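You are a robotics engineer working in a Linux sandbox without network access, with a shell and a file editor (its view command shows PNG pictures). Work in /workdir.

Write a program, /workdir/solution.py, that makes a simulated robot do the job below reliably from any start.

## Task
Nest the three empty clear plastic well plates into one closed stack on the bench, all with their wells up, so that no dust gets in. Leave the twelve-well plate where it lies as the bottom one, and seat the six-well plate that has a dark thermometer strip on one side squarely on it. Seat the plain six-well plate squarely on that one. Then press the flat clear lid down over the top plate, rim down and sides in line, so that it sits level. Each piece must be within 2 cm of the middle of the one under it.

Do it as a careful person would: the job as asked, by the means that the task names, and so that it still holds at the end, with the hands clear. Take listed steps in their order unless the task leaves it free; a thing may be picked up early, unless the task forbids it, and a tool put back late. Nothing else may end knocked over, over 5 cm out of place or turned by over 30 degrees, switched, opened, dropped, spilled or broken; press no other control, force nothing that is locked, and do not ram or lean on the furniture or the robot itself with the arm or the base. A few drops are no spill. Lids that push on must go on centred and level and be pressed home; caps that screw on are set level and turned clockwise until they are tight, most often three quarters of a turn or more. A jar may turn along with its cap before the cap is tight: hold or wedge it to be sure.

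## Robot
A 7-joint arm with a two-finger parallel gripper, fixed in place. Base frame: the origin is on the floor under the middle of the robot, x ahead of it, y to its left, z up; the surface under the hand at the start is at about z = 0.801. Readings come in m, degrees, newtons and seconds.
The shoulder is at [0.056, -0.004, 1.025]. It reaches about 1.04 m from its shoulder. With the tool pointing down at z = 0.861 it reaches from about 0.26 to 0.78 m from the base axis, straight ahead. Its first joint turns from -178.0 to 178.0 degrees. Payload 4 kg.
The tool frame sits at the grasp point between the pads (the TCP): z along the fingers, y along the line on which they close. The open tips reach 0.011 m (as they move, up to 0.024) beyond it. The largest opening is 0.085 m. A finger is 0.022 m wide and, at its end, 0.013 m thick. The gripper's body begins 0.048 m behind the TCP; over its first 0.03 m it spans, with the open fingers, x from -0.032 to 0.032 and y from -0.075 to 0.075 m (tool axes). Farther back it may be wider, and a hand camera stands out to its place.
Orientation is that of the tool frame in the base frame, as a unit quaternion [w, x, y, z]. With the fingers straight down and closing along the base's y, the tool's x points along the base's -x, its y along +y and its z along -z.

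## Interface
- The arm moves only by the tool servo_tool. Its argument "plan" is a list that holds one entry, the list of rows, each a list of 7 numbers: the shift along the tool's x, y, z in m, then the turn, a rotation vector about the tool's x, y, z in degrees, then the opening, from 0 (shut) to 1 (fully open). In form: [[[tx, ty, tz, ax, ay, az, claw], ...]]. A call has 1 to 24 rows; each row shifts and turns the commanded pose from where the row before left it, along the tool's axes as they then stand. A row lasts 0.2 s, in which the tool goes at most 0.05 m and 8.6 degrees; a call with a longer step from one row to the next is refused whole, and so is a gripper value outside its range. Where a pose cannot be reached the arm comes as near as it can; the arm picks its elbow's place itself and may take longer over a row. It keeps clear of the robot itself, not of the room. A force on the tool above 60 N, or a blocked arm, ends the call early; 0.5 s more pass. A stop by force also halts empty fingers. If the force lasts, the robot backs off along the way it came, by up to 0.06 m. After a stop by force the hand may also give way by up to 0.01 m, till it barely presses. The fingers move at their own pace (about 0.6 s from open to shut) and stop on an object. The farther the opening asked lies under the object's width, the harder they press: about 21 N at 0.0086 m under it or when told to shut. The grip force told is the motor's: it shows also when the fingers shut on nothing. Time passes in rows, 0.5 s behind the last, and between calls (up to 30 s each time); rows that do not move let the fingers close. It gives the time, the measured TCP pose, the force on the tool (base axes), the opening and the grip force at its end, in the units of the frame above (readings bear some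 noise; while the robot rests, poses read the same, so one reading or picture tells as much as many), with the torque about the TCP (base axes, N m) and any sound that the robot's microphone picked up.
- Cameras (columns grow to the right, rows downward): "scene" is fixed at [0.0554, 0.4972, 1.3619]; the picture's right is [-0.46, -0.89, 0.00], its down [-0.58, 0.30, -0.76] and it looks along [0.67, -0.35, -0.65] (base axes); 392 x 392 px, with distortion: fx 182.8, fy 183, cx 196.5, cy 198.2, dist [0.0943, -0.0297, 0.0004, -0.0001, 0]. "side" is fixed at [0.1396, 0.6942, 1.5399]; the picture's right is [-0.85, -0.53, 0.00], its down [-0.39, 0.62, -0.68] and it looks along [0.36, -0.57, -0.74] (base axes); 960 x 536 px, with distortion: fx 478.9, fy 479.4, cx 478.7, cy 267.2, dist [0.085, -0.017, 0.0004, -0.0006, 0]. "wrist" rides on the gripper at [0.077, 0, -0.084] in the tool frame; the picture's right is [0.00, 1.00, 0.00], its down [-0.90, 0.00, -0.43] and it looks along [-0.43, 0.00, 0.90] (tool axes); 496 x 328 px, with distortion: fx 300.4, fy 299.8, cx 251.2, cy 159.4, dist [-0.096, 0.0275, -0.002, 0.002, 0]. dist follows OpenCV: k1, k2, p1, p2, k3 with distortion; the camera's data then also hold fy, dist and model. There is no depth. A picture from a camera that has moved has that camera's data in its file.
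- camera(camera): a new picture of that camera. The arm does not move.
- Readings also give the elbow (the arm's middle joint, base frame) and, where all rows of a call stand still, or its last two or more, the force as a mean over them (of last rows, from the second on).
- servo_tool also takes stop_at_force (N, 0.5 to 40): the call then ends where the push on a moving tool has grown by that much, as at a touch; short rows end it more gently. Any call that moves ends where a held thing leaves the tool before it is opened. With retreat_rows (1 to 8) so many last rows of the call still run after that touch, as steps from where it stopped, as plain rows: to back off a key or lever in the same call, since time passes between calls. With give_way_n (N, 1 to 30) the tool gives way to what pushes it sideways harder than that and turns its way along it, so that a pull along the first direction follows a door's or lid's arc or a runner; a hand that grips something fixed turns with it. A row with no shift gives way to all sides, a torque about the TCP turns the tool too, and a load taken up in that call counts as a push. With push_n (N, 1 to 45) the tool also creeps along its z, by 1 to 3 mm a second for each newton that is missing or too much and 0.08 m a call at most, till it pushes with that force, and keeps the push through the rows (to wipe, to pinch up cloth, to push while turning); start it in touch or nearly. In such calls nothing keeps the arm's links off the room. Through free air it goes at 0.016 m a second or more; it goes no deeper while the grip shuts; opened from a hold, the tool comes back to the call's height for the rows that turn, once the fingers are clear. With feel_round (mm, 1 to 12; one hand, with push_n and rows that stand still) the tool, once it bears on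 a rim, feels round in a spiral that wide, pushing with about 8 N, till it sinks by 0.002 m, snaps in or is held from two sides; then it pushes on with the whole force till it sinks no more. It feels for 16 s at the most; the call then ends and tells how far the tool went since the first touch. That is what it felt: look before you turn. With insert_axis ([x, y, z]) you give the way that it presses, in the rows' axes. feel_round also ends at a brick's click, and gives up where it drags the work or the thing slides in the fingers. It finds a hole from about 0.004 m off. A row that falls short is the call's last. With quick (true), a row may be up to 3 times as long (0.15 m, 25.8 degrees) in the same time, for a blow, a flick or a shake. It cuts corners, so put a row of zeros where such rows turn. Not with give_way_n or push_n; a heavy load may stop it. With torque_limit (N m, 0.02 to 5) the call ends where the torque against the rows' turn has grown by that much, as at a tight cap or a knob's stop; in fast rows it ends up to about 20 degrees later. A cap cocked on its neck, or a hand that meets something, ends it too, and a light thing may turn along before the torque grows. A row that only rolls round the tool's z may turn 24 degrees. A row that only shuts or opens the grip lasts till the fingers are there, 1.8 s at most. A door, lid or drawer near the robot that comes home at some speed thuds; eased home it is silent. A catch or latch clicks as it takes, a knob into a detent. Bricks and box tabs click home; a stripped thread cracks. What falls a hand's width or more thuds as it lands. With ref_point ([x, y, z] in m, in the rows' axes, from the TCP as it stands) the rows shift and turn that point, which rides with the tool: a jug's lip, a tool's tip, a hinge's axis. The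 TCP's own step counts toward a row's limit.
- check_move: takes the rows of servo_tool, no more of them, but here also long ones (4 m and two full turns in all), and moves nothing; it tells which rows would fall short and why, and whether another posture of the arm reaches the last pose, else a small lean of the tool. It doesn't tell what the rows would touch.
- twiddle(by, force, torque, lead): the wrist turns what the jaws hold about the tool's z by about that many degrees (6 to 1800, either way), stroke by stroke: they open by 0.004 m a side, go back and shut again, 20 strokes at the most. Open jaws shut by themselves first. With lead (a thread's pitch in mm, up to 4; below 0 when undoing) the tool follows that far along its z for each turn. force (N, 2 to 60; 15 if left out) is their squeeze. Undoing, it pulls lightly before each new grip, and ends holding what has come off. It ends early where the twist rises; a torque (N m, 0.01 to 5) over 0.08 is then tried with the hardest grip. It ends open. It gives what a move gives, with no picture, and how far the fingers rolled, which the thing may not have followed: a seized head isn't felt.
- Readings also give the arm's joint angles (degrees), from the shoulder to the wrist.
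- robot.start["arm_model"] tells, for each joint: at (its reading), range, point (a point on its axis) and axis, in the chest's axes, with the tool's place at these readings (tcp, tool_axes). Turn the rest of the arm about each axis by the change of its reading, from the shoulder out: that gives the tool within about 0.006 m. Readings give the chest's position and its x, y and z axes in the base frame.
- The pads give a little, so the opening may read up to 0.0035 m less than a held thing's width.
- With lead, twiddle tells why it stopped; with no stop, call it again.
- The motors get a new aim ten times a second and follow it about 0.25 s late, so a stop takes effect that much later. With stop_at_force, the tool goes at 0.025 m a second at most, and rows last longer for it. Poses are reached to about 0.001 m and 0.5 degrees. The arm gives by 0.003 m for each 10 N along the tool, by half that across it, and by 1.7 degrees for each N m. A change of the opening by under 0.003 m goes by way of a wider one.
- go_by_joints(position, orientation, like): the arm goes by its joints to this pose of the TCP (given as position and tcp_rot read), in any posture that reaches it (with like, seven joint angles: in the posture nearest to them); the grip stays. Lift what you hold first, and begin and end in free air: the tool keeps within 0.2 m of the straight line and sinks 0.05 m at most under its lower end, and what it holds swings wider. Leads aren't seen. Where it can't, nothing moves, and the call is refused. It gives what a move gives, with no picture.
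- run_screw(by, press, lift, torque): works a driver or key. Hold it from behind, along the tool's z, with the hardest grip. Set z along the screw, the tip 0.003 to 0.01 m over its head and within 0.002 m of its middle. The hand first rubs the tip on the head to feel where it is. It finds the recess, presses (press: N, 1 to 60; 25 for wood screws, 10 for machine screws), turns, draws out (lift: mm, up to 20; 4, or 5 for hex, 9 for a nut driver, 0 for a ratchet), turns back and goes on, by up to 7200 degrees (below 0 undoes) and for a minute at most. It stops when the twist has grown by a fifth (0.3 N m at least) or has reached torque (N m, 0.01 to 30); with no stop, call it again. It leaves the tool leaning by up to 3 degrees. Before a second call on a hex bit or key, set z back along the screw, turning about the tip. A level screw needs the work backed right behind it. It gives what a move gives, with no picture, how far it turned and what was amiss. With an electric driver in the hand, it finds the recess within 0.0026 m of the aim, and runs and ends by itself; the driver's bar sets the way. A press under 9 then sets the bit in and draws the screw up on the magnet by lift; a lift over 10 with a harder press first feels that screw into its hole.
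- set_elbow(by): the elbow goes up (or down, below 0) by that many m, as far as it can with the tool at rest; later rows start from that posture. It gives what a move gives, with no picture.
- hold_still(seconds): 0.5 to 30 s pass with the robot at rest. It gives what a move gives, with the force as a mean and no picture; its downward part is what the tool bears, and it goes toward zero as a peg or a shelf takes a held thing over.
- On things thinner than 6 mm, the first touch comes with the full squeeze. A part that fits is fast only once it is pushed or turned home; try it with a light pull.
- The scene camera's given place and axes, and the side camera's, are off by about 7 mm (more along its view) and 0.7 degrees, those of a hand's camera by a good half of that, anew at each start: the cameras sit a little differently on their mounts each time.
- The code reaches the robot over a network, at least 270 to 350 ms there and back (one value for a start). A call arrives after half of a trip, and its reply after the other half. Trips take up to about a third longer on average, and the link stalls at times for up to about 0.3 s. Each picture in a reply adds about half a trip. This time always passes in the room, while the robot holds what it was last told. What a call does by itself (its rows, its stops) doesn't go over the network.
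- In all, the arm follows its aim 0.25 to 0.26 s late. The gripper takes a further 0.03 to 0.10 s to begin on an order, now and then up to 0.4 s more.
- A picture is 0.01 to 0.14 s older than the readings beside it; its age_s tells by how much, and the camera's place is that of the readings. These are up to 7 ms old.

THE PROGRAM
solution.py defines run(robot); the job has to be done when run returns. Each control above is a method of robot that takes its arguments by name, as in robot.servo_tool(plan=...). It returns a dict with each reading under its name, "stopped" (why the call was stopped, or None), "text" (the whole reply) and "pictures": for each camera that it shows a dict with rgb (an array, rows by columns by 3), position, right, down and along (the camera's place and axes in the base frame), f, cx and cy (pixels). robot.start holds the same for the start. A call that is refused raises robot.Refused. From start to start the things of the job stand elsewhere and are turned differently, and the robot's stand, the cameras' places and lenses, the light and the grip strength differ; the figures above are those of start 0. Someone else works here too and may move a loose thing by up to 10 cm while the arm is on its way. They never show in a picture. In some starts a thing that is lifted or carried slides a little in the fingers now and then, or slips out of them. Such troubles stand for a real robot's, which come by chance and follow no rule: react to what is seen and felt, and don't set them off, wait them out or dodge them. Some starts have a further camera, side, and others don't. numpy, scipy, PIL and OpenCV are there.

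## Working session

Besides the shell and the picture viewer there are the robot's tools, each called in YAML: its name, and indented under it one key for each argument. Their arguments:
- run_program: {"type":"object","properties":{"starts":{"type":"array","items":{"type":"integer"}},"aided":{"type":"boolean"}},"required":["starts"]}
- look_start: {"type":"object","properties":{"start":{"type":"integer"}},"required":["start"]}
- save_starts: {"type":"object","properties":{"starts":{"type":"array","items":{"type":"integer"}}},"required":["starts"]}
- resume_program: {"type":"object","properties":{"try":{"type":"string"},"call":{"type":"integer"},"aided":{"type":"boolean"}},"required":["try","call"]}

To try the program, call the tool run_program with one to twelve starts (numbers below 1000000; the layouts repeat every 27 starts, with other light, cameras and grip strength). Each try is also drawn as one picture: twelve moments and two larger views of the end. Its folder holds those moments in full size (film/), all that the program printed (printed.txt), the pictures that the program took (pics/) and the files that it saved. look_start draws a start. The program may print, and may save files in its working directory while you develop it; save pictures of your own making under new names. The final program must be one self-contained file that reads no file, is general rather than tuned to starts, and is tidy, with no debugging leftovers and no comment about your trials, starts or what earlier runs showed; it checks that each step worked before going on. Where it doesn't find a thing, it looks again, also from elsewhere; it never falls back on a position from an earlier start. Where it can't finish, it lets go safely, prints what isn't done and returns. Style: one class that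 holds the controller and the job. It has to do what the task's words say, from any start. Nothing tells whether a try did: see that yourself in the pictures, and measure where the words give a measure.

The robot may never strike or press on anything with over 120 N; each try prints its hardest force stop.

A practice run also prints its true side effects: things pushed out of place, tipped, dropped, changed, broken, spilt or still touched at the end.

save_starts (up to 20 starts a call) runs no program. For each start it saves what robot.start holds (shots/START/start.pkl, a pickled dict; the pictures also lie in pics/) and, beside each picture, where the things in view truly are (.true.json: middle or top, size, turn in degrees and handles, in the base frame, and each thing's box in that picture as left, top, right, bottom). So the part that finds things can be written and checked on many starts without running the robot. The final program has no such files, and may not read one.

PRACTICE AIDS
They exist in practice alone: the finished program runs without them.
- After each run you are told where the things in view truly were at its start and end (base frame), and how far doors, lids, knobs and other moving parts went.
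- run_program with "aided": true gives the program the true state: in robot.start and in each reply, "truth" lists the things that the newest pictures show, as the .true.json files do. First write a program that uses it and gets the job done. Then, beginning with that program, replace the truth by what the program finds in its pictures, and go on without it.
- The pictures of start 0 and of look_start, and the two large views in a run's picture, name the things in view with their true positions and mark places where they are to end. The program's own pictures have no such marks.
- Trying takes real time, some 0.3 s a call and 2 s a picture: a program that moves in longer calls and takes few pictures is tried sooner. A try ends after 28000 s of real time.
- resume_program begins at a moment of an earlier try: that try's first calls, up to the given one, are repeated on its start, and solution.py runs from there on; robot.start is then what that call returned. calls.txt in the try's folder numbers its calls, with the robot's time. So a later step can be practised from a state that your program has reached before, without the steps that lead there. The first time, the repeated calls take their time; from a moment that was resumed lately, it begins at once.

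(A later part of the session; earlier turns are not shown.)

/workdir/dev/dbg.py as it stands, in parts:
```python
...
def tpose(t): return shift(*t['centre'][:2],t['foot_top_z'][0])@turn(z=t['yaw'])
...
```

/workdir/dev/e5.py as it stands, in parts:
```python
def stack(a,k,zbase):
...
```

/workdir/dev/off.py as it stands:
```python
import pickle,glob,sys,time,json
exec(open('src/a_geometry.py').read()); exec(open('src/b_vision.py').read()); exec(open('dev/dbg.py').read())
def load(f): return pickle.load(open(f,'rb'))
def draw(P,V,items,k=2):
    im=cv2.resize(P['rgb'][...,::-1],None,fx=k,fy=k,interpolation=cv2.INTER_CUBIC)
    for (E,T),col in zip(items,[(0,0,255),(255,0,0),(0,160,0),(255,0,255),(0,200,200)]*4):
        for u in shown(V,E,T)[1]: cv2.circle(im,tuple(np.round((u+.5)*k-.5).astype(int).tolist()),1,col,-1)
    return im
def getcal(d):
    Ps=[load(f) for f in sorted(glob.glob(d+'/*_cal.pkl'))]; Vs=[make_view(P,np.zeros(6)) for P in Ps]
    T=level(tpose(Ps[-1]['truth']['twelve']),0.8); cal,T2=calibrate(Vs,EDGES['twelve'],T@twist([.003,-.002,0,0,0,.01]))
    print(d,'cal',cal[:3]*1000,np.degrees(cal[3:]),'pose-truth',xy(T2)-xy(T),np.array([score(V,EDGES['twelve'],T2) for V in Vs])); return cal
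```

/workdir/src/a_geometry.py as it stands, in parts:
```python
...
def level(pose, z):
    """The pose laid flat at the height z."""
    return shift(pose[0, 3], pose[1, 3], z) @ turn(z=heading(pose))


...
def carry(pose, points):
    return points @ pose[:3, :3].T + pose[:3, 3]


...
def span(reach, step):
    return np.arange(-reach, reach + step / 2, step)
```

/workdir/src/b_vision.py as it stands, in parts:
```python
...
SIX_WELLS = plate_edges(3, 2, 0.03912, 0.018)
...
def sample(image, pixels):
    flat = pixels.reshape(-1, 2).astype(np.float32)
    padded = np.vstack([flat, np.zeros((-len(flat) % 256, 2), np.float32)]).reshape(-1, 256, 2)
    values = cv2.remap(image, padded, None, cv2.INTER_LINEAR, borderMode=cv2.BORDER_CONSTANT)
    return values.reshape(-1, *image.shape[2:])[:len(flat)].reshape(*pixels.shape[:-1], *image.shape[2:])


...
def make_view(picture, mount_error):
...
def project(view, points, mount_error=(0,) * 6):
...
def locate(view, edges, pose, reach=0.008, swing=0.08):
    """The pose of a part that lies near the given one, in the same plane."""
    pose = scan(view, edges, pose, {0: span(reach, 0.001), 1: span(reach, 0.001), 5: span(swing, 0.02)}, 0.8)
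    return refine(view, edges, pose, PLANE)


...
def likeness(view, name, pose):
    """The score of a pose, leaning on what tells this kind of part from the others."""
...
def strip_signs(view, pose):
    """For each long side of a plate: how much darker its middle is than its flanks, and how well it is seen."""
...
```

```bash
cd /workdir; cat src/f_lid.py; cat dev/dbg.py dev/full.py dev/mk.sh dev/t12.py dev/ed.py
```

```text
    def take_lid(self, pose):
        """The lid is a hair wider than the open jaws: lay one finger against it and ease the other over its edge,
        with a corner of the pad first."""
        def tipped(roll, aside, z=0.0, pitch=14):
            corner = shift(-ahead * 0.011, side * (aside - JAW / 2), 0.003 + z) @ turn(side * roll) @ turn(y=-ahead * pitch)
            return pose @ corner @ shift(ahead * 0.011, side * JAW / 2, OPEN_TIPS) @ DOWN

        ahead, side = np.copysign(1, (pose[:2, 3] - self.shoulder) @ pose[:2, :2])
        corners = np.array([[ahead * 0.011, side * y, OPEN_TIPS] for y in (-JAW / 2, JAW / 2)])
        self.opening = JAW
        self.move(tipped(4.5, -0.003, 0.012), rest=2)
        self.settle(tipped(4.5, -0.003, 0.010), 0.001)
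        offset = self.aim @ inv(tipped(4.5, -0.003, 0.010))
        if self.move(offset @ tipped(4.5, -0.003), step=0.003, stop_at_force=4):
            raise RuntimeError('the finger did not go down beside the lid')
        self.follow([offset @ tipped(4.5, aside) for aside in np.linspace(-0.003, 0.002, 6)]
                    + [offset @ tipped(4.5 - 2.5 * t, 0.002 + 0.001 * t) for t in np.linspace(0, 1, 6)], rest=1)
        for _ in range(12):
            first, second = carry(self.tool(), corners)[:, 2] - pose[2, 3]
            if max(first, second) < 0.0028 or self.force()[2] > 28:
                break
            roll = side * np.clip(350 * (second - first), -0.8, 0.8)
            self.move(shift(z=-0.0015) @ self.aim @ turn(x=roll), rest=2)
        print('   tips %.1f %.1f F %.1f w %.1f' % (first * 1e3, second * 1e3, self.force()[2], self.now['gripper_width'] * 1e3))  #D
        lid = pose @ shift(y=(inv(pose) @ self.tool())[1, 3])
        self.move(lid @ shift(z=OPEN_TIPS + (0.002 if second < 0.0045 else 0.012)) @ DOWN, step=0.001, swing=2, rest=2)
        self.held, self.grasp = 'lid', inv(self.tool()) @ lid
        self.rise(0.018, step=0.004, rest=2)
        if not self.clasping():
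            raise RuntimeError('the lid did not come up with the fingers')

    def clasping(self):
        return self.now['gripper_width'] > JAW + 0.00055

    def bring_lid(self):
        """The clasp is a light one, so carry the lid just over the bench until it is near the stack."""
        way = (self.place['twelve'] - self.aim)[:2, 3]
        if norm(way) > 0.2:
            radius, bearing, z = self.polar(shift(*way * (1 - 0.18 / norm(way))) @ self.aim)[:3]
            self.move(self.from_polar(radius, bearing, z, self.roll(), 0, 0, 0), step=0.015, stop_at_force=3)
        if not self.clasping():
            raise RuntimeError('the lid slipped out of the fingers')

    def free_sides(self, top):
        """The end and the long side of the stack (0 to 3, from its x) that the hand has most room to work at."""
        away = (top[:2, 3] - self.shoulder) * (1 if self.radius(top) < 0.44 else -1)
        return 0 if away @ top[:2, 0] > 0 else 2, 1 if away @ top[:2, 1] > 0 else 3

    def lay_lid(self):
        """Rest the lid on the stack, jutting out at one corner, and roll the jaws until they are free of it."""
        top = self.find(self.stack[-1])
        if not self.clasping():
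            raise RuntimeError('the lid slipped out of the fingers')
        with suppress(RuntimeError):
            self.measure_grasp(self.views[-1])
        end, side = self.free_sides(top)
        lid = top @ shift(0.004 * (1 - end), 0.013 * (2 - side), PLATE_HEIGHT)
        upright, hinge = lid @ inv(self.grasp), lid @ turn(z=90 * side - 90) @ shift(0, -LID_HALF_WIDTH, 0.007)
        self.move(shift(z=0.008) @ upright, step=0.02, rest=2)
        self.settle(shift(z=0.006) @ upright, 0.0007)
        if not self.rise(-0.014, step=0.0015, stop_at_force=2.5):
            raise RuntimeError('the lid did not come to rest on the stack')
        self.rise(-0.001, rest=2)
        self.log('on', upright)  #D
        self.follow([hinge @ shift(y=-0.002 * angle / 25) @ turn(x=-angle) @ inv(hinge) @ self.aim for angle in range(2, 26)])
        self.log('rolled')  #D
        if self.clasping() and self.force()[2] > 3:
            raise RuntimeError('the jaws did not come free of the lid')
        self.held, self.place['lid'] = None, lid
        self.move(self.aim @ shift(z=-0.02), step=0.003)
        self.move(hinge @ shift(y=0.012) @ inv(hinge) @ self.aim, step=0.004)
        self.rise(0.055)
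        self.move(level(self.aim, self.aim[2, 3]) @ DOWN)

    def square_lid(self, top, side, room):
        """Push one side of the lid flush with the plate under it, with the flank of the shut fingers."""
        face = top @ turn(z=90 * side) @ shift((0.064, LID_HALF_WIDTH)[side % 2] + 0.011, 0, SHUT_TIPS)
        upright = inv(face) @ self.facing(face) @ DOWN
        self.opening = 0.0
        self.travel(face @ shift(room, 0, 0.045) @ upright, height=0.9)
        if self.move(face @ shift(room, 0, 0.005) @ upright, step=0.005, stop_at_force=2.5):
            raise RuntimeError('the fingers met something beside the stack')
        self.move(face @ shift(-0.002, 0, 0.013) @ upright, step=0.002, rest=1)     # rising, lest they pin the lid
        self.move(face @ shift(0.006, 0, 0.015) @ upright)
        self.rise(0.035)
        self.opening = JAW

    def press_top(self):
        """Press on the middle of the stack, hard if the lid is about to go home; gives the height above the plates."""
        top = self.find(self.stack[-1])
        self.opening = 0.0
        self.travel(self.facing(top) @ shift(z=0.068) @ DOWN)
        if not self.rise(-0.029, step=0.003, stop_at_force=3):
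            raise RuntimeError('the fingers did not meet the stack')
        for newtons, rows in ((6, 5), (20, 8)):
            self.press(newtons, rest=rows)
            proud = self.tool()[2, 3] - SHUT_TIPS - top[2, 3] - PLATE_HEIGHT
            print('   proud %.1f' % (proud * 1e3), self.now['text'][-300:] if 'click' in self.now['text'] else '')  #D
            if not 0.001 < proud < 0.0032:
                break
        self.move(shift(z=0.02) @ self.tool(), step=0.004)
        self.opening = JAW
        return proud

    def add_lid(self, name):
        near = self.upset and name in self.place and apart(self.place[name], self.place['twelve']) < 0.1
        if near and not self.held and self.press_top() > 0.001:
            room, rounds = 0.04, (0, 2, 0, 2, 0)
        else:
            if not self.held:
                self.take_lid(self.find_in_reach(name))
                self.bring_lid()
            self.lay_lid()
            self.view(); self.told('lid', 'plain')  #D
            room, rounds = 0.024, (0, 2, 0, 2)
        for across in rounds:
            top = self.find(self.stack[-1])
            for side in reversed(self.free_sides(top)):
                self.square_lid(top, (side + across) % 4, room)
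            proud = self.press_top()
            self.view(); self.told('lid', 'plain')  #D
            if proud < 0.001:
                raise RuntimeError('the lid is not on the stack')
            if proud < 0.0027:
                return
        raise LookupError('the lid lies on the stack but does not go down over the plate')



import pickle, time
np.set_printoptions(suppress=True,precision=2,linewidth=170)
NAMES={'six-well plate with thermometer strip':'strip','twelve-well plate':'twelve','six-well plate':'plain','well plate lid':'lid'}
class Spy:
    def __init__(s,r): s.r=r; s.start=r.start; s.Refused=r.Refused; s.truth={}; s.n=0; s.calls=0; s.tag='v'; s.note(r.start)
    def note(s,x):
        t=x.get('truth') or []
        for y in (t.get('things',[]) if isinstance(t,dict) else t):
            if y['name'] in NAMES: s.truth[NAMES[y['name']]]=y
        if 'position' in x: s.last=x
        return x
    def camera(s,camera):
        x=s.note(s.r.camera(camera=camera)); s.calls+=1
        if camera=='wrist':
            pickle.dump(dict(x['pictures'][camera],truth=dict(s.truth),seen=[NAMES[y['name']] for y in (x.get('truth') or []) if y['name'] in NAMES] if isinstance(x.get('truth'),list) else None,tcp=s.last['position'],rot=s.last['tcp_rot'],w=s.last['gripper_width']),open(f'{s.n:03d}_{s.tag}.pkl','wb')); s.n+=1
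        return x
    def __getattr__(s,k):
        def f(**kw):
            s.calls+=1; return s.note(getattr(s.r,k)(**kw))
        return f
def tpose(t): return shift(*t['centre'][:2],t['foot_top_z'][0])@turn(z=t['yaw'])
def xy(T): return np.array([T[0,3]*1000,T[1,3]*1000,T[2,3]*1000,heading(T)]).round(1)
def log(s,tag,ref=None):
    ref=s.aim if ref is None else ref; d=parts_of(DOWN@inv(ref)@s.tool()@DOWN)*[1e3,1e3,1e3,1,1,1]; R=(ref@DOWN)[:3,:3]
    print('%5.0f %-8s'%(s.now['time'],tag),d.round(1),'F',(s.force()@R).round(1),'M',(np.array(s.now['moment'])@R).round(2),'w %.1f'%(s.now['gripper_width']*1e3),'STOP' if s.now['stopped'] else '',*[s.now[k] for k in s.now if 'sound' in k or 'heard' in k])
def told(s,*names):
    t=s.robot.truth
    print('      TRUE',*['%s %s %s t%s %s'%(n,np.round(np.array(t[n]['centre'])*1e3).astype(int),t[n]['yaw'],t[n]['tilt'],t[n]['foot_top_z']) for n in names if n in t])
def snap(s,tag):
    st=dict(call=s.robot.calls,mount=s.mount,mount_error=s.mount_error,place=s.place,stack=s.stack,upset=s.upset,held=s.held,grasp=s.grasp,aim=s.aim,opening=s.opening,shoulder=s.shoulder,hints=s.hints)
    pickle.dump(st,open('snap_%s.st'%tag,'wb')); print('SNAP',tag,s.robot.calls)
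def restore(robot):
    import base64
    st=pickle.loads(base64.b64decode(STATE)); r=Spy(robot); r.calls=st.pop('call'); s=Stacker.__new__(Stacker); s.__dict__.update(st)
    s.robot=r; s.now=r.hold_still(seconds=0.5); s.views=deque(maxlen=12); s.stations=cycle(s.survey_spots()); s.corners=cycle((0,180)); s.upset=st.get('upset'); return s
try: Stacker.log=log; Stacker.told=told; Stacker.snap=snap
except NameError: pass
def run(robot):
    s=Stacker(Spy(robot)); s.work(); s.view(); s.told(*TITLES)
#!/bin/bash
# mk.sh driver.py [snapshot]
cd /workdir; cat src/[a-h]_*.py dev/dbg.py > solution.py
[ -n "$2" ] && { echo "STATE='$(base64 -w0 $2)'" >> solution.py; python -c "import pickle;print('call',pickle.load(open('$2','rb'))['call'])"; }
cat dev/$1 >> solution.py; python -m py_compile solution.py
exec(open('dev/off.py').read())
import re
d=sys.argv[1]; line=[l for l in open(d+'/printed.txt') if l.startswith('   cal')][-1]; v=[float(x) for x in re.findall(r'-?\d+\.\d*',line)]; cal=np.r_[np.array(v[:3])/1e3,np.radians(v[3:6])]
fs=sorted(glob.glob(d+'/*_v.pkl'))[:int(sys.argv[2])]; T0=level(tpose(load(fs[-1])['truth']['strip']),.8); tiles=[]
for f in fs:
    P=load(f); V=make_view(P,cal); T=locate(V,SIX_WELLS,T0,.004,.02); s=likeness(V,'strip',T)
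    if s>0.28:
        sg=strip_signs(V,T); print(f[-9:],'%.2f'%s,sg.ravel())
        c=project(V,T[:3,3][None])[0]; im=cv2.getRectSubPix(P['rgb'][...,::-1].copy(),(240,200),tuple(map(float,c))); im=cv2.resize(im,None,fx=2,fy=2,interpolation=cv2.INTER_CUBIC)
        cv2.putText(im,f[-9:-6]+' %.2f(%.1f) %.2f(%.1f)'%tuple(sg.ravel()),(3,16),0,.55,(0,0,255),2); tiles.append(im)
tiles+=[0*tiles[0]]*(-len(tiles)%4); cv2.imwrite('v/m.png',np.vstack([np.hstack(tiles[i:i+4]) for i in range(0,len(tiles),4)]))
def sub(f,a,b,n=1):
    f='/workdir/'+f; s=open(f).read(); assert s.count(a)>=1,(f,a)
    if n==1: assert s.count(a)==1,(f,a,s.count(a))
    open(f,'w').write(s.replace(a,b))
def between(f,a,b,new):
    f='/workdir/'+f; s=open(f).read(); i=s.index(a); j=s.index(b,i+len(a)) if b else len(s); open(f,'w').write(s[:i]+new+s[j:])
G,V,M,F,P,L,J=['src/'+n+'.py' for n in 'a_geometry b_vision c_motion d_find e_plates f_lid g_job'.split()]
```

```bash
cd /workdir; cat runs/032_start20/printed.txt | head -60; python dev/t12.py runs/032_start20 40; ls runs/032_start20 | head -80
```

```text
   inspect twelve 0.71 [365.  -54.3 800.  106.5] t0
   cal [ 1.35  1.33 -6.82] [-0.19 -0.08 -0.15] [0.69 0.59 0.65 0.78]
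   inspect strip 0.49 [610.2 -64.4 800.    3. ] t0
   strip [0. 0.] [1.04 0.85]
   strip [0. 0.] [3.04 0.85]
   strip [0.   0.01] [3.09 2.85]
   inspect strip 0.57 [ 627.9 -347.3  800.    97.4] t0
   strip [0. 0.] [3.34 0.  ]
   strip [0. 0.] [4.99 0.  ]
   strip [0. 0.] [5.05 2.  ]
   strip [0. 0.] [5.05 3.34]
   inspect strip 0.68 [610.7 -64.1 800.    3.2] t0
   strip [0.01 0.  ] [2.95 2.88]
   inspect strip 0.57 [ 628.  -347.2  800.    97.3] t0
   strip [0. 0.] [2.12 2.57]
   inspect strip 0.66 [610.6 -64.2 800.    3.2] t0
   strip [0. 0.] [3.   1.23]
   strip [0. 0.] [5.   1.37]
   strip [0. 0.] [5.   3.37]
   inspect strip 0.57 [ 627.9 -347.3  800.    97.4] t0
   strip [0. 0.] [1.09 0.75]
   strip [0. 0.] [2.6  0.75]
   strip [0. 0.] [2.63 2.75]
   inspect strip 0.68 [610.6 -64.1 800.    3.2] t0
   strip [0. 0.] [0.96 1.33]
   strip [0. 0.] [0.96 1.48]
   strip [0. 0.] [0.96 3.48]
   strip [0. 0.] [2.96 3.48]
   inspect strip 0.56 [ 628.  -347.3  800.    97.3] t0
   strip [0. 0.] [5.6  3.48]
   inspect strip 0.68 [610.7 -64.1 800.    3.2] t0
   strip [0. 0.] [3.9  3.94]
Not finished, since the six-well plate with the strip was not found. Not on the stack: six-well plate with the strip, plain six-well plate, lid.
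      TRUE twelve [364 -55 810] -74.0 t0 [0.8, 0.82] strip [610 -64 811] 3.0 t1 [0.8, 0.822] plain [ 628 -347  811] -83.0 t1 [0.8, 0.822] lid [ 411 -655  805] -176.0 t0 [0.8, 0.81]
002_v.pkl 0.35 [0. 0. 0. 0.]
008_v.pkl 0.49 [0.   0.85 0.   1.04]
009_v.pkl 0.52 [0.4 0.  0.  2. ]
010_v.pkl 0.55 [0.02 2.   0.   0.05]
019_v.pkl 0.64 [0. 0. 0. 0.]
020_v.pkl 0.68 [0.   0.95 0.   0.83]
021_v.pkl 0.63 [0. 0. 0. 0.]
027_v.pkl 0.51 [0.   2.   0.   0.36]
028_v.pkl 0.38 [0. 0. 0. 0.]
033_v.pkl 0.33 [0. 0. 0. 0.]
034_v.pkl 0.66 [0.   1.01 0.   0.87]
035_v.pkl 0.63 [0.   2.   0.   0.14]
036_v.pkl 0.54 [0.4 0.  0.  2. ]
037_v.pkl 0.59 [0. 0. 0. 0.]
000_v.pkl
001_v.pkl
002_v.pkl
003_v.pkl
004_v.pkl
005_v.pkl
006_v.pkl
007_v.pkl
008_v.pkl
009_v.pkl
010_v.pkl
011_v.pkl
012_v.pkl
013_v.pkl
014_v.pkl
015_v.pkl
016_v.pkl
017_v.pkl
018_v.pkl
019_v.pkl
020_v.pkl
021_v.pkl
022_v.pkl
023_v.pkl
024_v.pkl
025_v.pkl
026_v.pkl
027_v.pkl
028_v.pkl
029_v.pkl
030_v.pkl
031_v.pkl
032_v.pkl
033_v.pkl
034_v.pkl
035_v.pkl
036_v.pkl
037_v.pkl
038_v.pkl
039_v.pkl
040_v.pkl
041_v.pkl
042_v.pkl
043_v.pkl
044_v.pkl
045_v.pkl
046_v.pkl
047_v.pkl
048_v.pkl
049_v.pkl
050_v.pkl
051_v.pkl
052_v.pkl
053_v.pkl
054_v.pkl
055_v.pkl
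056_v.pkl
057_v.pkl
058_v.pkl
059_v.pkl
060_v.pkl
061_v.pkl
062_v.pkl
063_v.pkl
064_v.pkl
065_v.pkl
066_v.pkl
067_v.pkl
068_v.pkl
calls.txt
film
film.png
pics
printed.txt
solution.py
```

View /workdir/v/m.png

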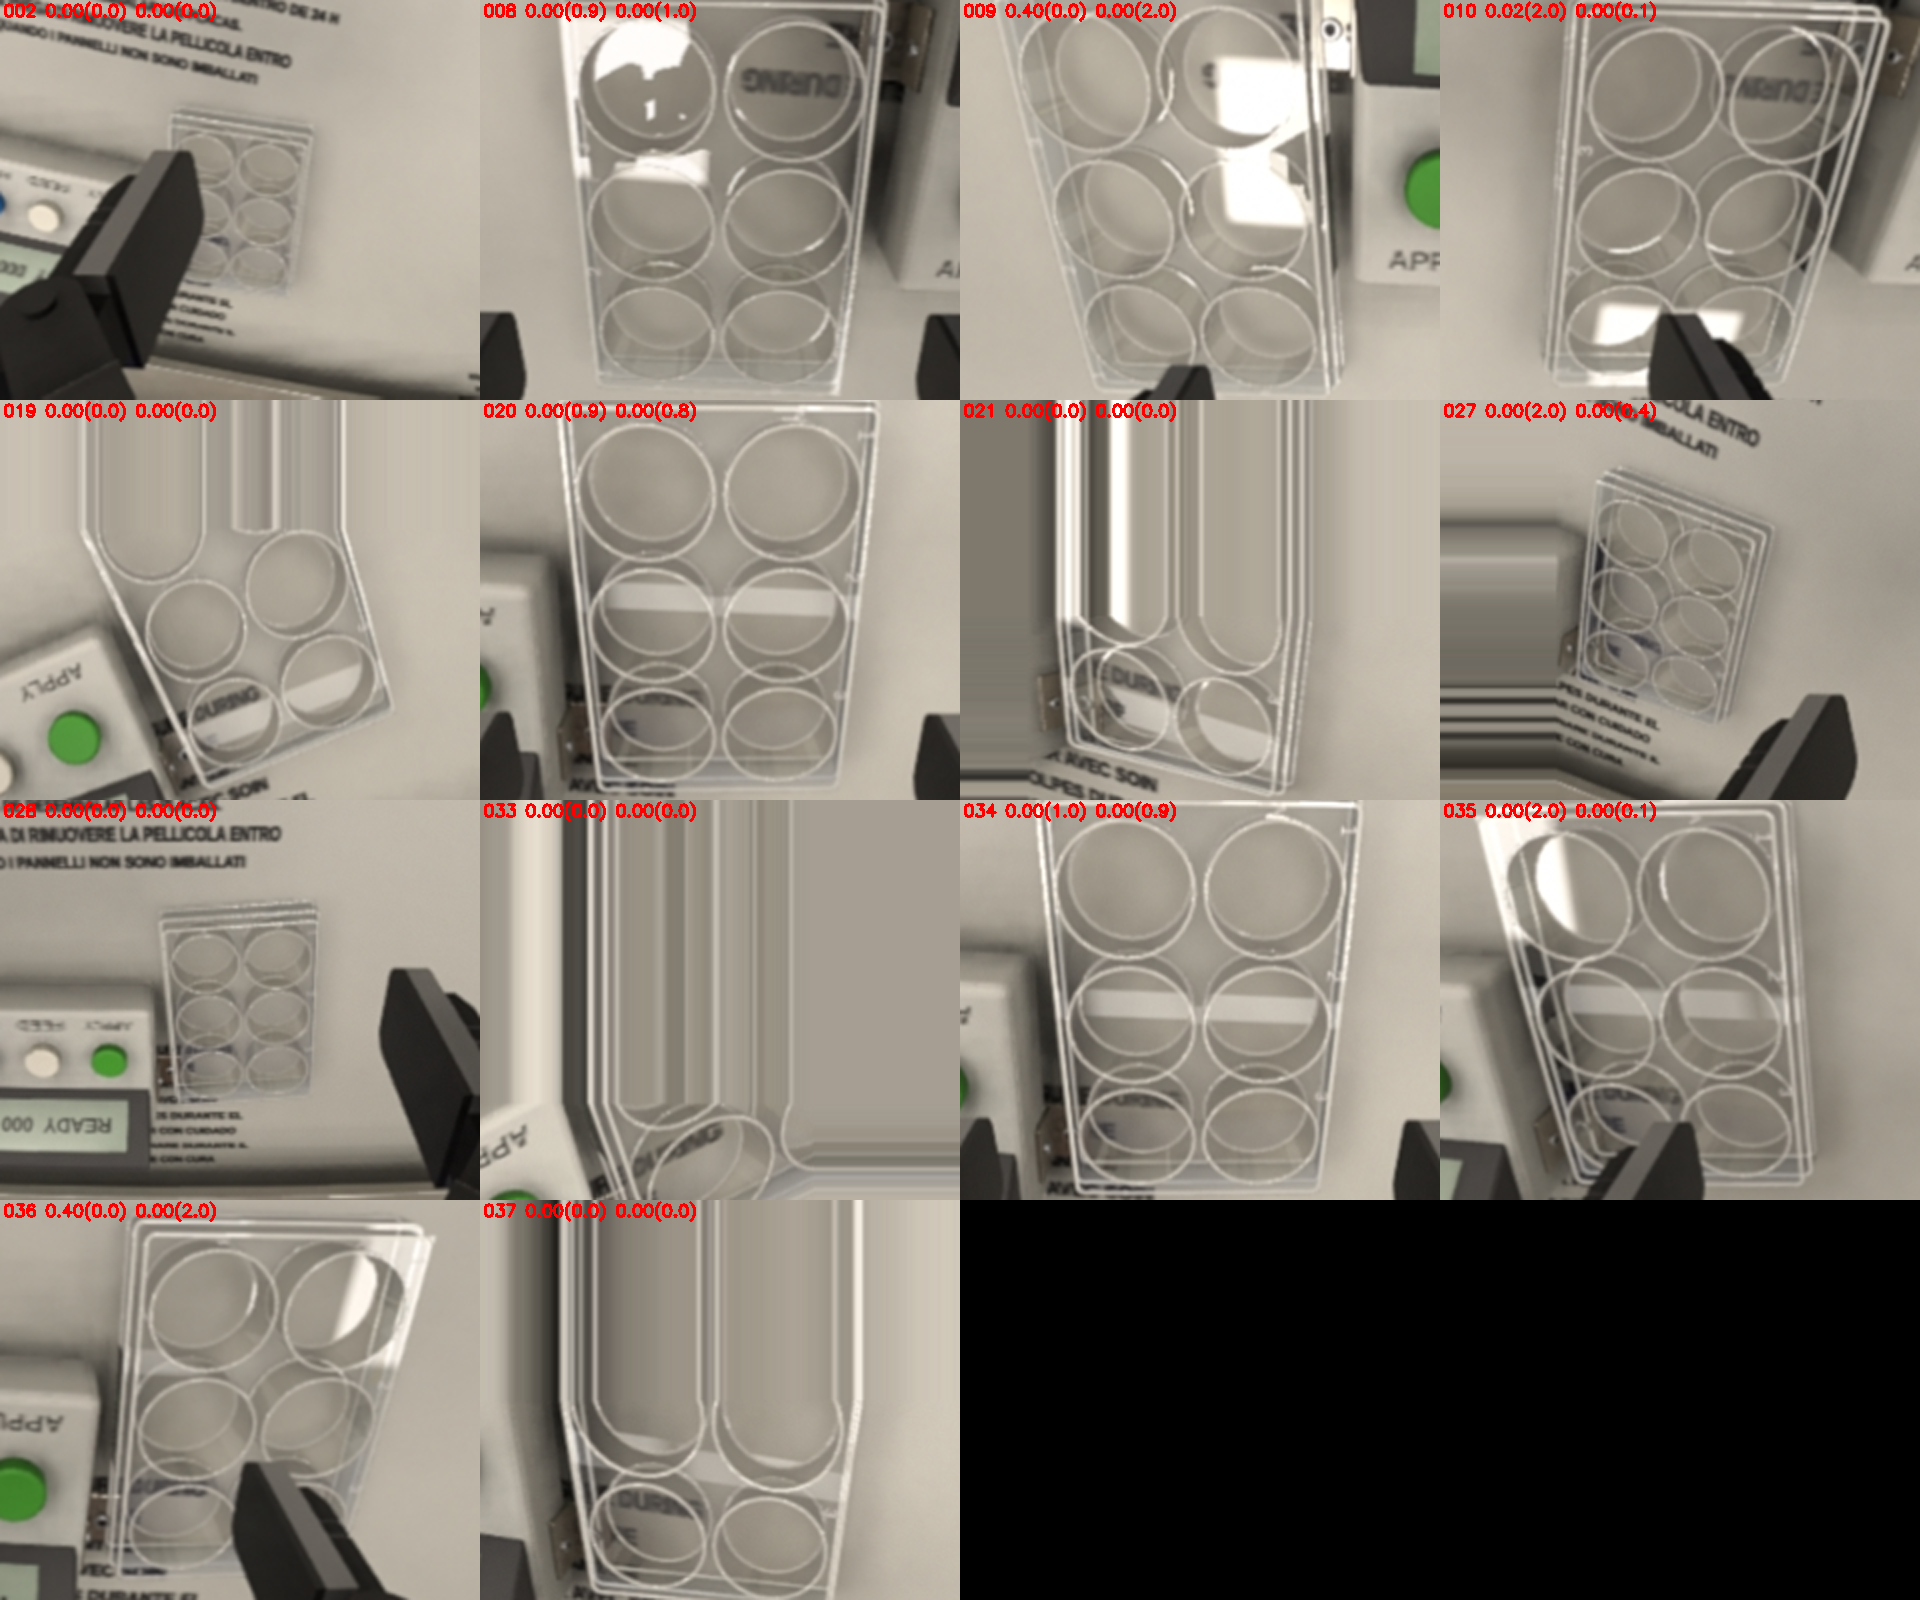

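```bash
cd /workdir; cat dev/off.py; ls runs; for d in runs/*; do echo -n "$d $(ls $d/*_v.pkl 2>/dev/null | wc -l) $(grep -c '^   cal' $d/printed.txt); "; done
```

```text
import pickle,glob,sys,time,json
exec(open('src/a_geometry.py').read()); exec(open('src/b_vision.py').read()); exec(open('dev/dbg.py').read())
def load(f): return pickle.load(open(f,'rb'))
def draw(P,V,items,k=2):
    im=cv2.resize(P['rgb'][...,::-1],None,fx=k,fy=k,interpolation=cv2.INTER_CUBIC)
    for (E,T),col in zip(items,[(0,0,255),(255,0,0),(0,160,0),(255,0,255),(0,200,200)]*4):
        for u in shown(V,E,T)[1]: cv2.circle(im,tuple(np.round((u+.5)*k-.5).astype(int).tolist()),1,col,-1)
    return im
def getcal(d):
    Ps=[load(f) for f in sorted(glob.glob(d+'/*_cal.pkl'))]; Vs=[make_view(P,np.zeros(6)) for P in Ps]
    T=level(tpose(Ps[-1]['truth']['twelve']),0.8); cal,T2=calibrate(Vs,EDGES['twelve'],T@twist([.003,-.002,0,0,0,.01]))
    print(d,'cal',cal[:3]*1000,np.degrees(cal[3:]),'pose-truth',xy(T2)-xy(T),np.array([score(V,EDGES['twelve'],T2) for V in Vs])); return cal
003_start12
004_start12
005_start12
006_start12
007_start12
008_start12
009_start12
010_start12
011_start12
012_start12
013_start12
014_start12
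015_start18
016_start14
016_start2
016_start20
017_start0
017_start1
018_start0
019_start0
019_start1
020_start1
021_start2
022_start2
023_start2
024_start2
025_start2
026_start14
026_start3
026_start8
027_start0
027_start14
027_start3
027_start8
028_start0
028_start4
028_start7
029_start0
029_start4
029_start7
030_start0
030_start4
030_start9
031_start0
031_start12
031_start5
031_start9
032_start1
032_start12
032_start20
032_start21
032_start7
runs/003_start12 0 0; runs/004_start12 0 0; runs/005_start12 0 0; runs/006_start12 0 0; runs/007_start12 0 0; runs/008_start12 7 0; runs/009_start12 10 0; runs/010_start12 1 0; runs/011_start12 1 0; runs/012_start12 1 0; runs/013_start12 2 0; runs/014_start12 5 0; runs/015_start18 0 ; runs/016_start14 0 0; runs/016_start2 0 0; runs/016_start20 0 0; runs/017_start0 19 0; runs/017_start1 47 0; runs/018_start0 23 1; runs/019_start0 28 1; runs/019_start1 26 1; runs/020_start1 0 0; runs/021_start2 26 1; runs/022_start2 2 0; runs/023_start2 15 0; runs/024_start2 5 0; runs/025_start2 8 0; runs/026_start14 32 1; runs/026_start3 94 1; runs/026_start8 99 1; runs/027_start0 46 1; runs/027_start14 65 1; runs/027_start3 30 1; runs/027_start8 67 1; runs/028_start0 2 0; runs/028_start4 2 0; runs/028_start7 2 0; runs/029_start0 2 0; runs/029_start4 1 0; runs/029_start7 1 0; runs/030_start0 4 0; runs/030_start4 2 0; runs/030_start9 4 0; runs/031_start0 2 0; runs/031_start12 2 0; runs/031_start5 2 0; runs/031_start9 2 0; runs/032_start1 30 1; runs/032_start12 42 1; runs/032_start20 69 1; runs/032_start21 34 1; runs/032_start7 39 1; grep: runs/015_start18/printed.txt: No such file or directory
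```

```bash
cd /workdir; cat > dev/t13.py <<'E'
exec(open('dev/off.py').read())
import re
out=[]
for d in sorted(glob.glob('runs/*')):
    try: line=[l for l in open(d+'/printed.txt') if l.startswith('   cal')][-1]
    except Exception: continue
    v=[float(x) for x in re.findall(r'-?\d+\.\d*',line)]; cal=np.r_[np.array(v[:3])/1e3,np.radians(v[3:6])]
    for f in sorted(glob.glob(d+'/*_v.pkl')):
        P=load(f); V=None
        for n in ('strip','plain'):
            t=P['truth'].get(n)
            if not t or not P['seen'] or n not in P['seen'] or t['foot_top_z'][0]>.8015 or t['tilt']>2 or P['w']<0.08: continue
            V=V or make_view(P,cal); T=locate(V,SIX_WELLS,level(tpose(t),.8),.004,.02); s=likeness(V,'strip',T)
            if s>0.28:
                x=span(.06,.0005); z=np.arange(-.006,.0201,.0005)
                for side in (-1,1):
                    pts=np.stack(np.broadcast_arrays(x[None],side*.043,z[:,None]),-1); px=project(V,carry(T,pts))
                    out.append(dict(f=f,n=n,side=side,s=s,patch=sample(V.smooth,px),rgb=sample(P['rgb'],px),px=px,bench=np.percentile(V.smooth,80),sg=strip_signs(V,T)[(side+1)//2],free=sample(V.free,px)))
pickle.dump(out,open('v/strips.pk','wb')); print(len(out))
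E
time python dev/t13.py
cat > dev/t14.py <<'E'
import pickle,numpy as np,cv2
o=pickle.load(open('v/strips.pk','rb'))
for n in ('strip','plain'):
  for side in (-1,1):
    a=np.array([r['sg'] for r in o if r['n']==n and r['side']==side]); a=a[a[:,1]>0.3]; print(n,side,len(a),np.percentile(a[:,0],[0,5,25,50,75,95,100]).round(2))
E
python dev/t14.py
```

```text
470
strip -1 78 [0.   0.   0.02 0.27 0.4  0.4  0.4 ]
strip 1 78 [0.   0.   0.   0.   0.   0.01 0.07]
plain -1 64 [0.   0.   0.   0.   0.   0.   0.03]
plain 1 71 [0.   0.   0.   0.   0.   0.   0.02]
real	0m32.755s
user	0m29.128s
sys	0m6.223s
```

```bash
cd /workdir; cat > dev/t14.py <<'E'
import pickle,numpy as np,cv2
o=pickle.load(open('v/strips.pk','rb'))
def ht(r):
    px=r['px']; a=px[21,-45]-px[21,44]; a/=np.linalg.norm(a); return abs((px[28,44:-44]-px[14,44:-44]).mean(0)@[a[1],-a[0]])
rs=[r for r in o if r['n']=='strip' and r['side']==-1 and ht(r)>1.8]
tiles=[]
for r in rs:
    im=np.ascontiguousarray(r['rgb'][::-1,:,::-1]); im=cv2.copyMakeBorder(im,14,2,0,4,cv2.BORDER_CONSTANT)
    cv2.putText(im,r['f'][5:-6].replace('_start','s')+' %.2f w%.1f h%.1f'%(*r['sg'],ht(r)),(1,10),0,.38,(0,255,255),1); tiles.append(im)
tiles+=[0*tiles[0]]*(-len(tiles)%7); cv2.imwrite('v/m.png',np.vstack([np.hstack(tiles[i:i+7]) for i in range(0,len(tiles),7)]))
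E
python dev/t14.py
```

```text
(no output)
```

View /workdir/v/m.png

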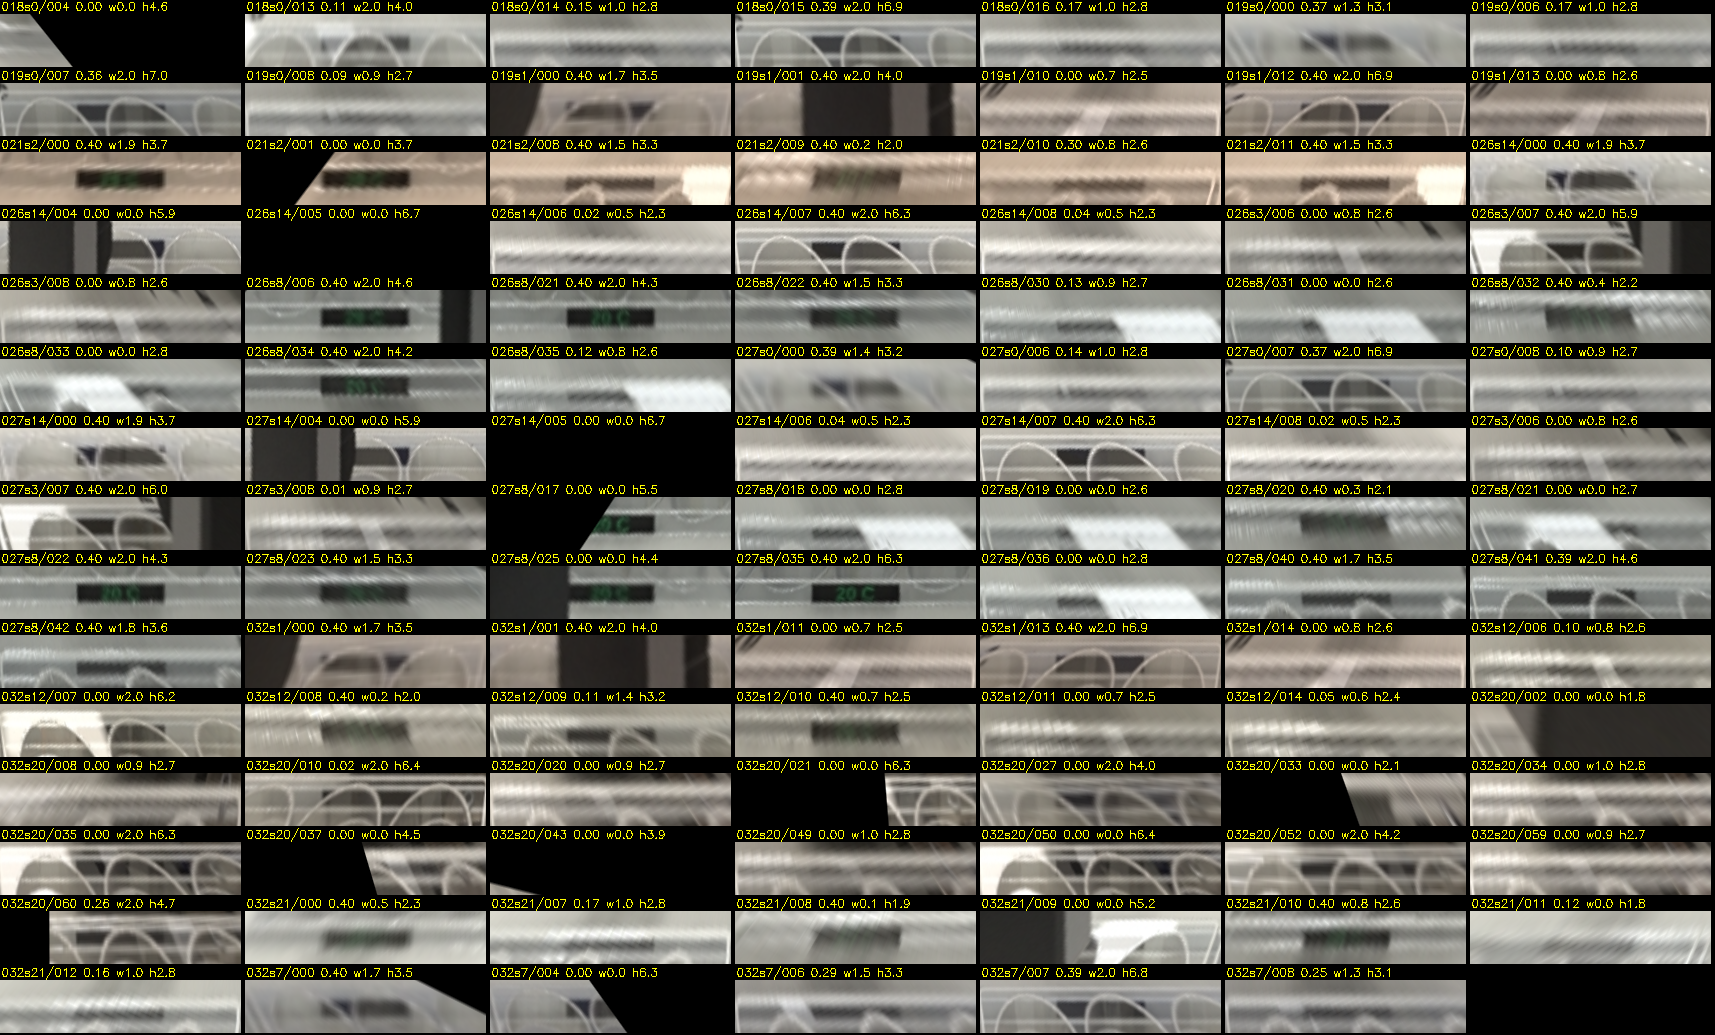

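```bash
cd /workdir; cat > dev/t15.py <<'E'
import pickle,numpy as np,cv2
np.set_printoptions(suppress=True,precision=2,linewidth=170)
o=pickle.load(open('v/strips.pk','rb')); x=np.arange(-.06,.06001,.0005)
def ht(r):
    px=r['px']; a=px[21,-45]-px[21,44]; a/=np.linalg.norm(a); return abs((px[28,44:-44]-px[14,44:-44]).mean(0)@[a[1],-a[0]])
def f(r):
    sh=r['patch'][[19,21,23]].mean(0); b=r['bench']; ok=(r['free'][21]>.9)&(sh<b+.12); res=[]
    mid=abs(x)<.0195
    for e in (-1,1):
        out=(e*x>.0245)&(e*x<.034); inn=(e*x>.012)&(e*x<.0195)
        if ok[mid].mean()<.75 or ok[out].mean()<.6: continue
        res.append(np.median(sh[out&ok])-max(np.percentile(sh[mid&ok],65),np.median(sh[inn])))
    return (np.clip(max(res),0,.4),np.clip(ht(r)-2.7,0,2)*len(res)/2) if res else (0,0)
for r in o: r['new']=f(r)
for n in ('strip','plain'):
  for side in (-1,1):
    rs=[r for r in o if r['n']==n and r['side']==side and r['new'][1]>.25]; a=np.array([r['new'] for r in rs]); print(n,side,len(a),np.percentile(a[:,0],[0,5,25,50,75,95,100]).round(2))
    for r in rs:
        if (r['new'][0]<.2) if (n,side)==('strip',-1) else r['new'][0]>.07: print('   ',r['f'],np.array(r['new']),r['sg'])
print([(r['f'][-9:-6],np.array(r['new'])) for r in o if 'start20' in r['f'] and r['n']=='strip' and r['side']==-1])
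E
python dev/t15.py
```

```text
strip -1 42 [0.16 0.25 0.39 0.4  0.4  0.4  0.4 ]
    runs/018_start0/013_v.pkl [0.16 1.31] [0.11 2.  ]
    runs/032_start20/027_v.pkl [0.16 1.33] [0. 2.]
strip 1 53 [0.   0.   0.   0.   0.02 0.24 0.26]
    runs/021_start2/009_v.pkl [0.12 2.  ] [0. 0.]
    runs/026_start3/006_v.pkl [0.26 0.66] [0.   1.56]
    runs/026_start3/008_v.pkl [0.26 0.47] [0.   1.37]
    runs/026_start8/030_v.pkl [0.17 0.97] [0.   1.87]
    runs/026_start8/035_v.pkl [0.13 1.01] [0.   1.91]
    runs/027_start3/006_v.pkl [0.26 0.64] [0.   1.54]
    runs/027_start3/008_v.pkl [0.23 0.45] [0.   1.35]
    runs/027_start8/036_v.pkl [0.08 0.9 ] [0.  1.8]
plain -1 41 [0.   0.   0.   0.   0.02 0.14 0.17]
    runs/018_start0/008_v.pkl [0.14 2.  ] [0. 2.]
    runs/018_start0/010_v.pkl [0.11 2.  ] [0. 2.]
    runs/019_start0/004_v.pkl [0.16 2.  ] [0. 2.]
    runs/026_start3/023_v.pkl [0.08 1.08] [0.   1.98]
    runs/027_start0/004_v.pkl [0.17 2.  ] [0. 2.]
plain 1 59 [0.   0.   0.   0.   0.01 0.08 0.12]
    runs/032_start12/030_v.pkl [0.1  0.88] [0.   1.78]
    runs/032_start20/028_v.pkl [0.08 0.39] [0. 0.]
    runs/032_start20/033_v.pkl [0.12 0.92] [0.   1.82]
    runs/032_start21/021_v.pkl [0.08 1.34] [0. 2.]
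[('002', array([0, 0])), ('008', array([0, 0])), ('009', array([0, 0])), ('010', array([0.27, 2.  ])), ('019', array([0, 0])), ('020', array([0, 0])), ('021', array([0, 0])), ('027', array([0.16, 1.33])), ('028', array([0.06, 0.  ])), ('033', array([0, 0])), ('034', array([0, 0])), ('035', array([0.4, 2. ])), ('036', array([0, 0])), ('037', array([0, 0])), ('043', array([0, 0])), ('044', array([0.09, 0.  ])), ('048', array([0.16, 0.  ])), ('049', array([0, 0])), ('050', array([0.4, 2. ])), ('051', array([0, 0])), ('052', array([0.35, 1.53])), ('058', array([0.15, 0.  ])), ('059', array([0, 0])), ('060', array([0.4, 2. ])), ('066', array([0, 0])), ('068', array([0, 0]))]
```

```bash
cd /workdir; cat >> dev/t15.py <<'E'
rs=[r for r in o if r['new'][1]>.25 and ((r['new'][0]<.3) if (r['n'],r['side'])==('strip',-1) else r['new'][0]>.07)]
tiles=[]
for r in rs:
    im=cv2.resize(np.ascontiguousarray(r['rgb'][::-1,:,::-1]),None,fx=2,fy=2); im=cv2.copyMakeBorder(im,14,2,0,4,cv2.BORDER_CONSTANT)
    cv2.putText(im,r['f'][5:-6].replace('_start','s')+' %s %d %.2f w%.1f h%.1f'%(r['n'],r['side'],*r['new'],ht(r)),(1,10),0,.42,(0,255,255),1); tiles.append(im)
tiles+=[0*tiles[0]]*(-len(tiles)%3); cv2.imwrite('v/m.png',np.vstack([np.hstack(tiles[i:i+3]) for i in range(0,len(tiles),3)]))
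E
python dev/t15.py >/dev/null
```

```text
(no output)
```

View /workdir/v/m.png

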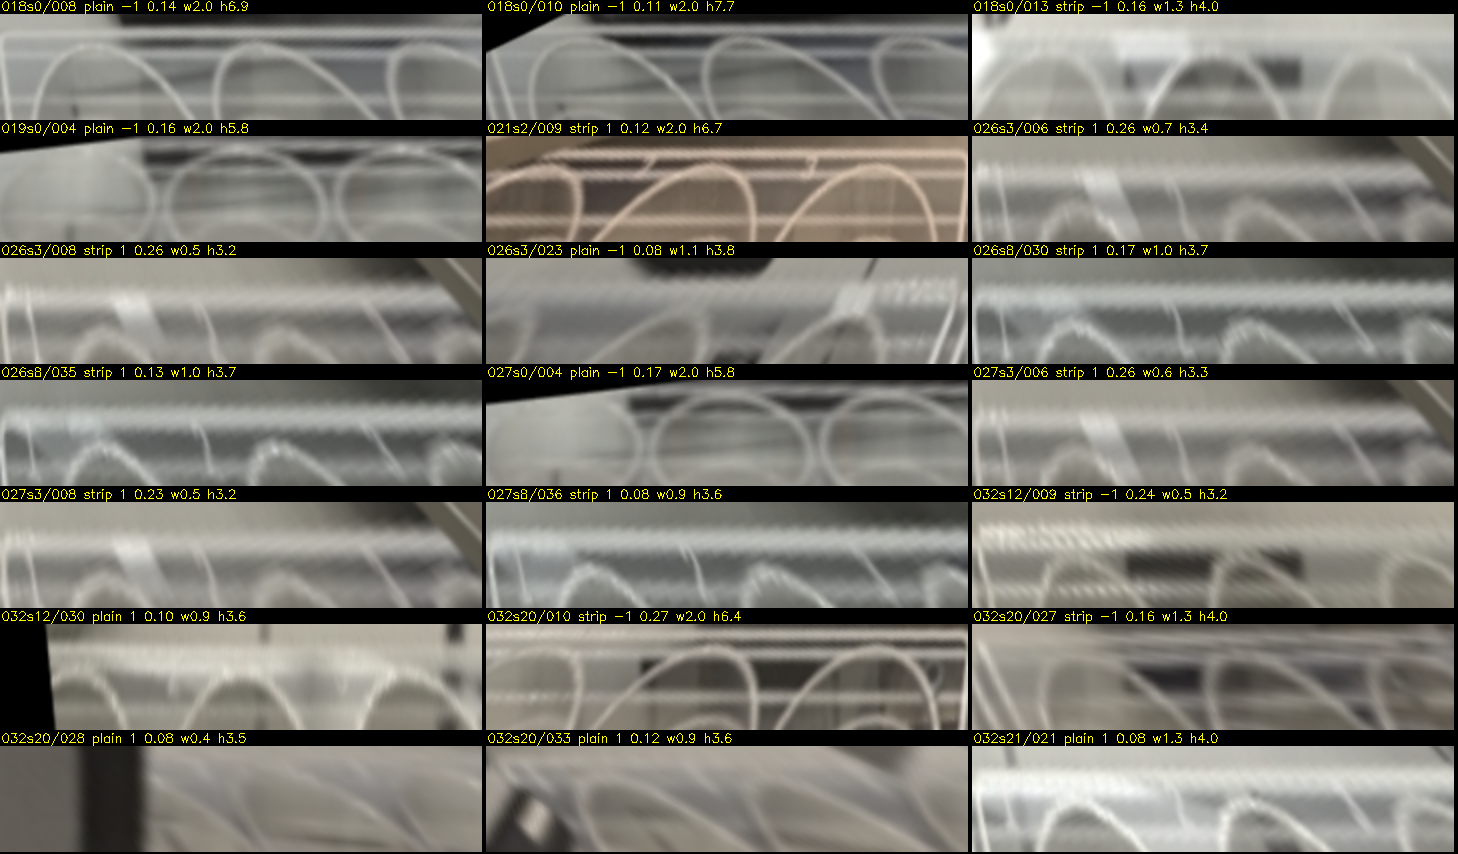

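```bash
cd /workdir; cat > dev/t15.py <<'E'
import pickle,numpy as np,cv2
from scipy.ndimage import grey_opening
np.set_printoptions(suppress=True,precision=2,linewidth=170)
o=pickle.load(open('v/strips.pk','rb')); x=np.arange(-.06,.06001,.001)
def ht(r):
    px=r['px']; a=px[21,-45]-px[21,44]; a/=np.linalg.norm(a); return abs((px[28,44:-44]-px[14,44:-44]).mean(0)@[a[1],-a[0]])
def f(r):
    sh=grey_opening(r['patch'][21,::2],9); b=r['bench']; ok=(r['free'][21,::2]>.9)&(sh<b+.12); res=[]
    mid=abs(x)<.0195
    for e in (-1,1):
        out=(e*x>.0235)&(e*x<.0295); inn=(e*x>.0145)&(e*x<.0205)
        if ok[mid].mean()<.75 or ok[out].mean()<.9: continue
        res.append(np.median(sh[out])-max(np.median(sh[mid]),np.median(sh[inn])))
    return (np.clip(max(res),0,.4),np.clip(ht(r)-2.7,0,2)*len(res)/2) if res else (0,0)
for r in o: r['new']=f(r)
for n in ('strip','plain'):
  for side in (-1,1):
    rs=[r for r in o if r['n']==n and r['side']==side and r['new'][1]>.25]; a=np.array([r['new'] for r in rs]); print(n,side,len(a),np.percentile(a[:,0],[0,5,25,50,75,95,100]).round(2))
    for r in rs:
        if (r['new'][0]<.3) if (n,side)==('strip',-1) else r['new'][0]>.07: print('   ',r['f'],np.array(r['new']),r['sg'])
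print([(r['f'][-9:-6],np.array(r['new'])) for r in o if 'start20' in r['f'] and r['n']=='strip' and r['side']==-1 and r['new'][1]])
E
python dev/t15.py
```

```text
strip -1 42 [0.26 0.32 0.4  0.4  0.4  0.4  0.4 ]
    runs/032_start20/010_v.pkl [0.27 2.  ] [0.02 2.  ]
    runs/032_start20/027_v.pkl [0.26 1.33] [0. 2.]
strip 1 53 [0.   0.   0.   0.   0.02 0.19 0.22]
    runs/019_start1/011_v.pkl [0.1  0.94] [0.   1.84]
    runs/021_start2/009_v.pkl [0.12 2.  ] [0. 0.]
    runs/026_start3/006_v.pkl [0.21 0.66] [0.   1.56]
    runs/026_start3/008_v.pkl [0.22 0.47] [0.   1.37]
    runs/027_start3/006_v.pkl [0.22 0.64] [0.   1.54]
    runs/027_start3/008_v.pkl [0.18 0.45] [0.   1.35]
    runs/032_start1/012_v.pkl [0.1  1.03] [0.   1.93]
plain -1 41 [0.   0.   0.   0.   0.01 0.08 0.19]
    runs/018_start0/008_v.pkl [0.19 2.  ] [0. 2.]
    runs/018_start0/010_v.pkl [0.15 2.  ] [0. 2.]
    runs/026_start14/018_v.pkl [0.08 1.37] [0. 2.]
    runs/027_start14/019_v.pkl [0.07 1.4 ] [0. 2.]
plain 1 59 [0.   0.   0.   0.   0.01 0.06 0.14]
    runs/032_start12/030_v.pkl [0.14 0.88] [0.   1.78]
    runs/032_start20/033_v.pkl [0.08 0.92] [0.   1.82]
[('010', array([0.27, 2.  ])), ('027', array([0.26, 1.33])), ('035', array([0.4, 2. ])), ('050', array([0.4, 2. ])), ('052', array([0.4 , 1.53])), ('060', array([0.4, 2. ]))]
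```

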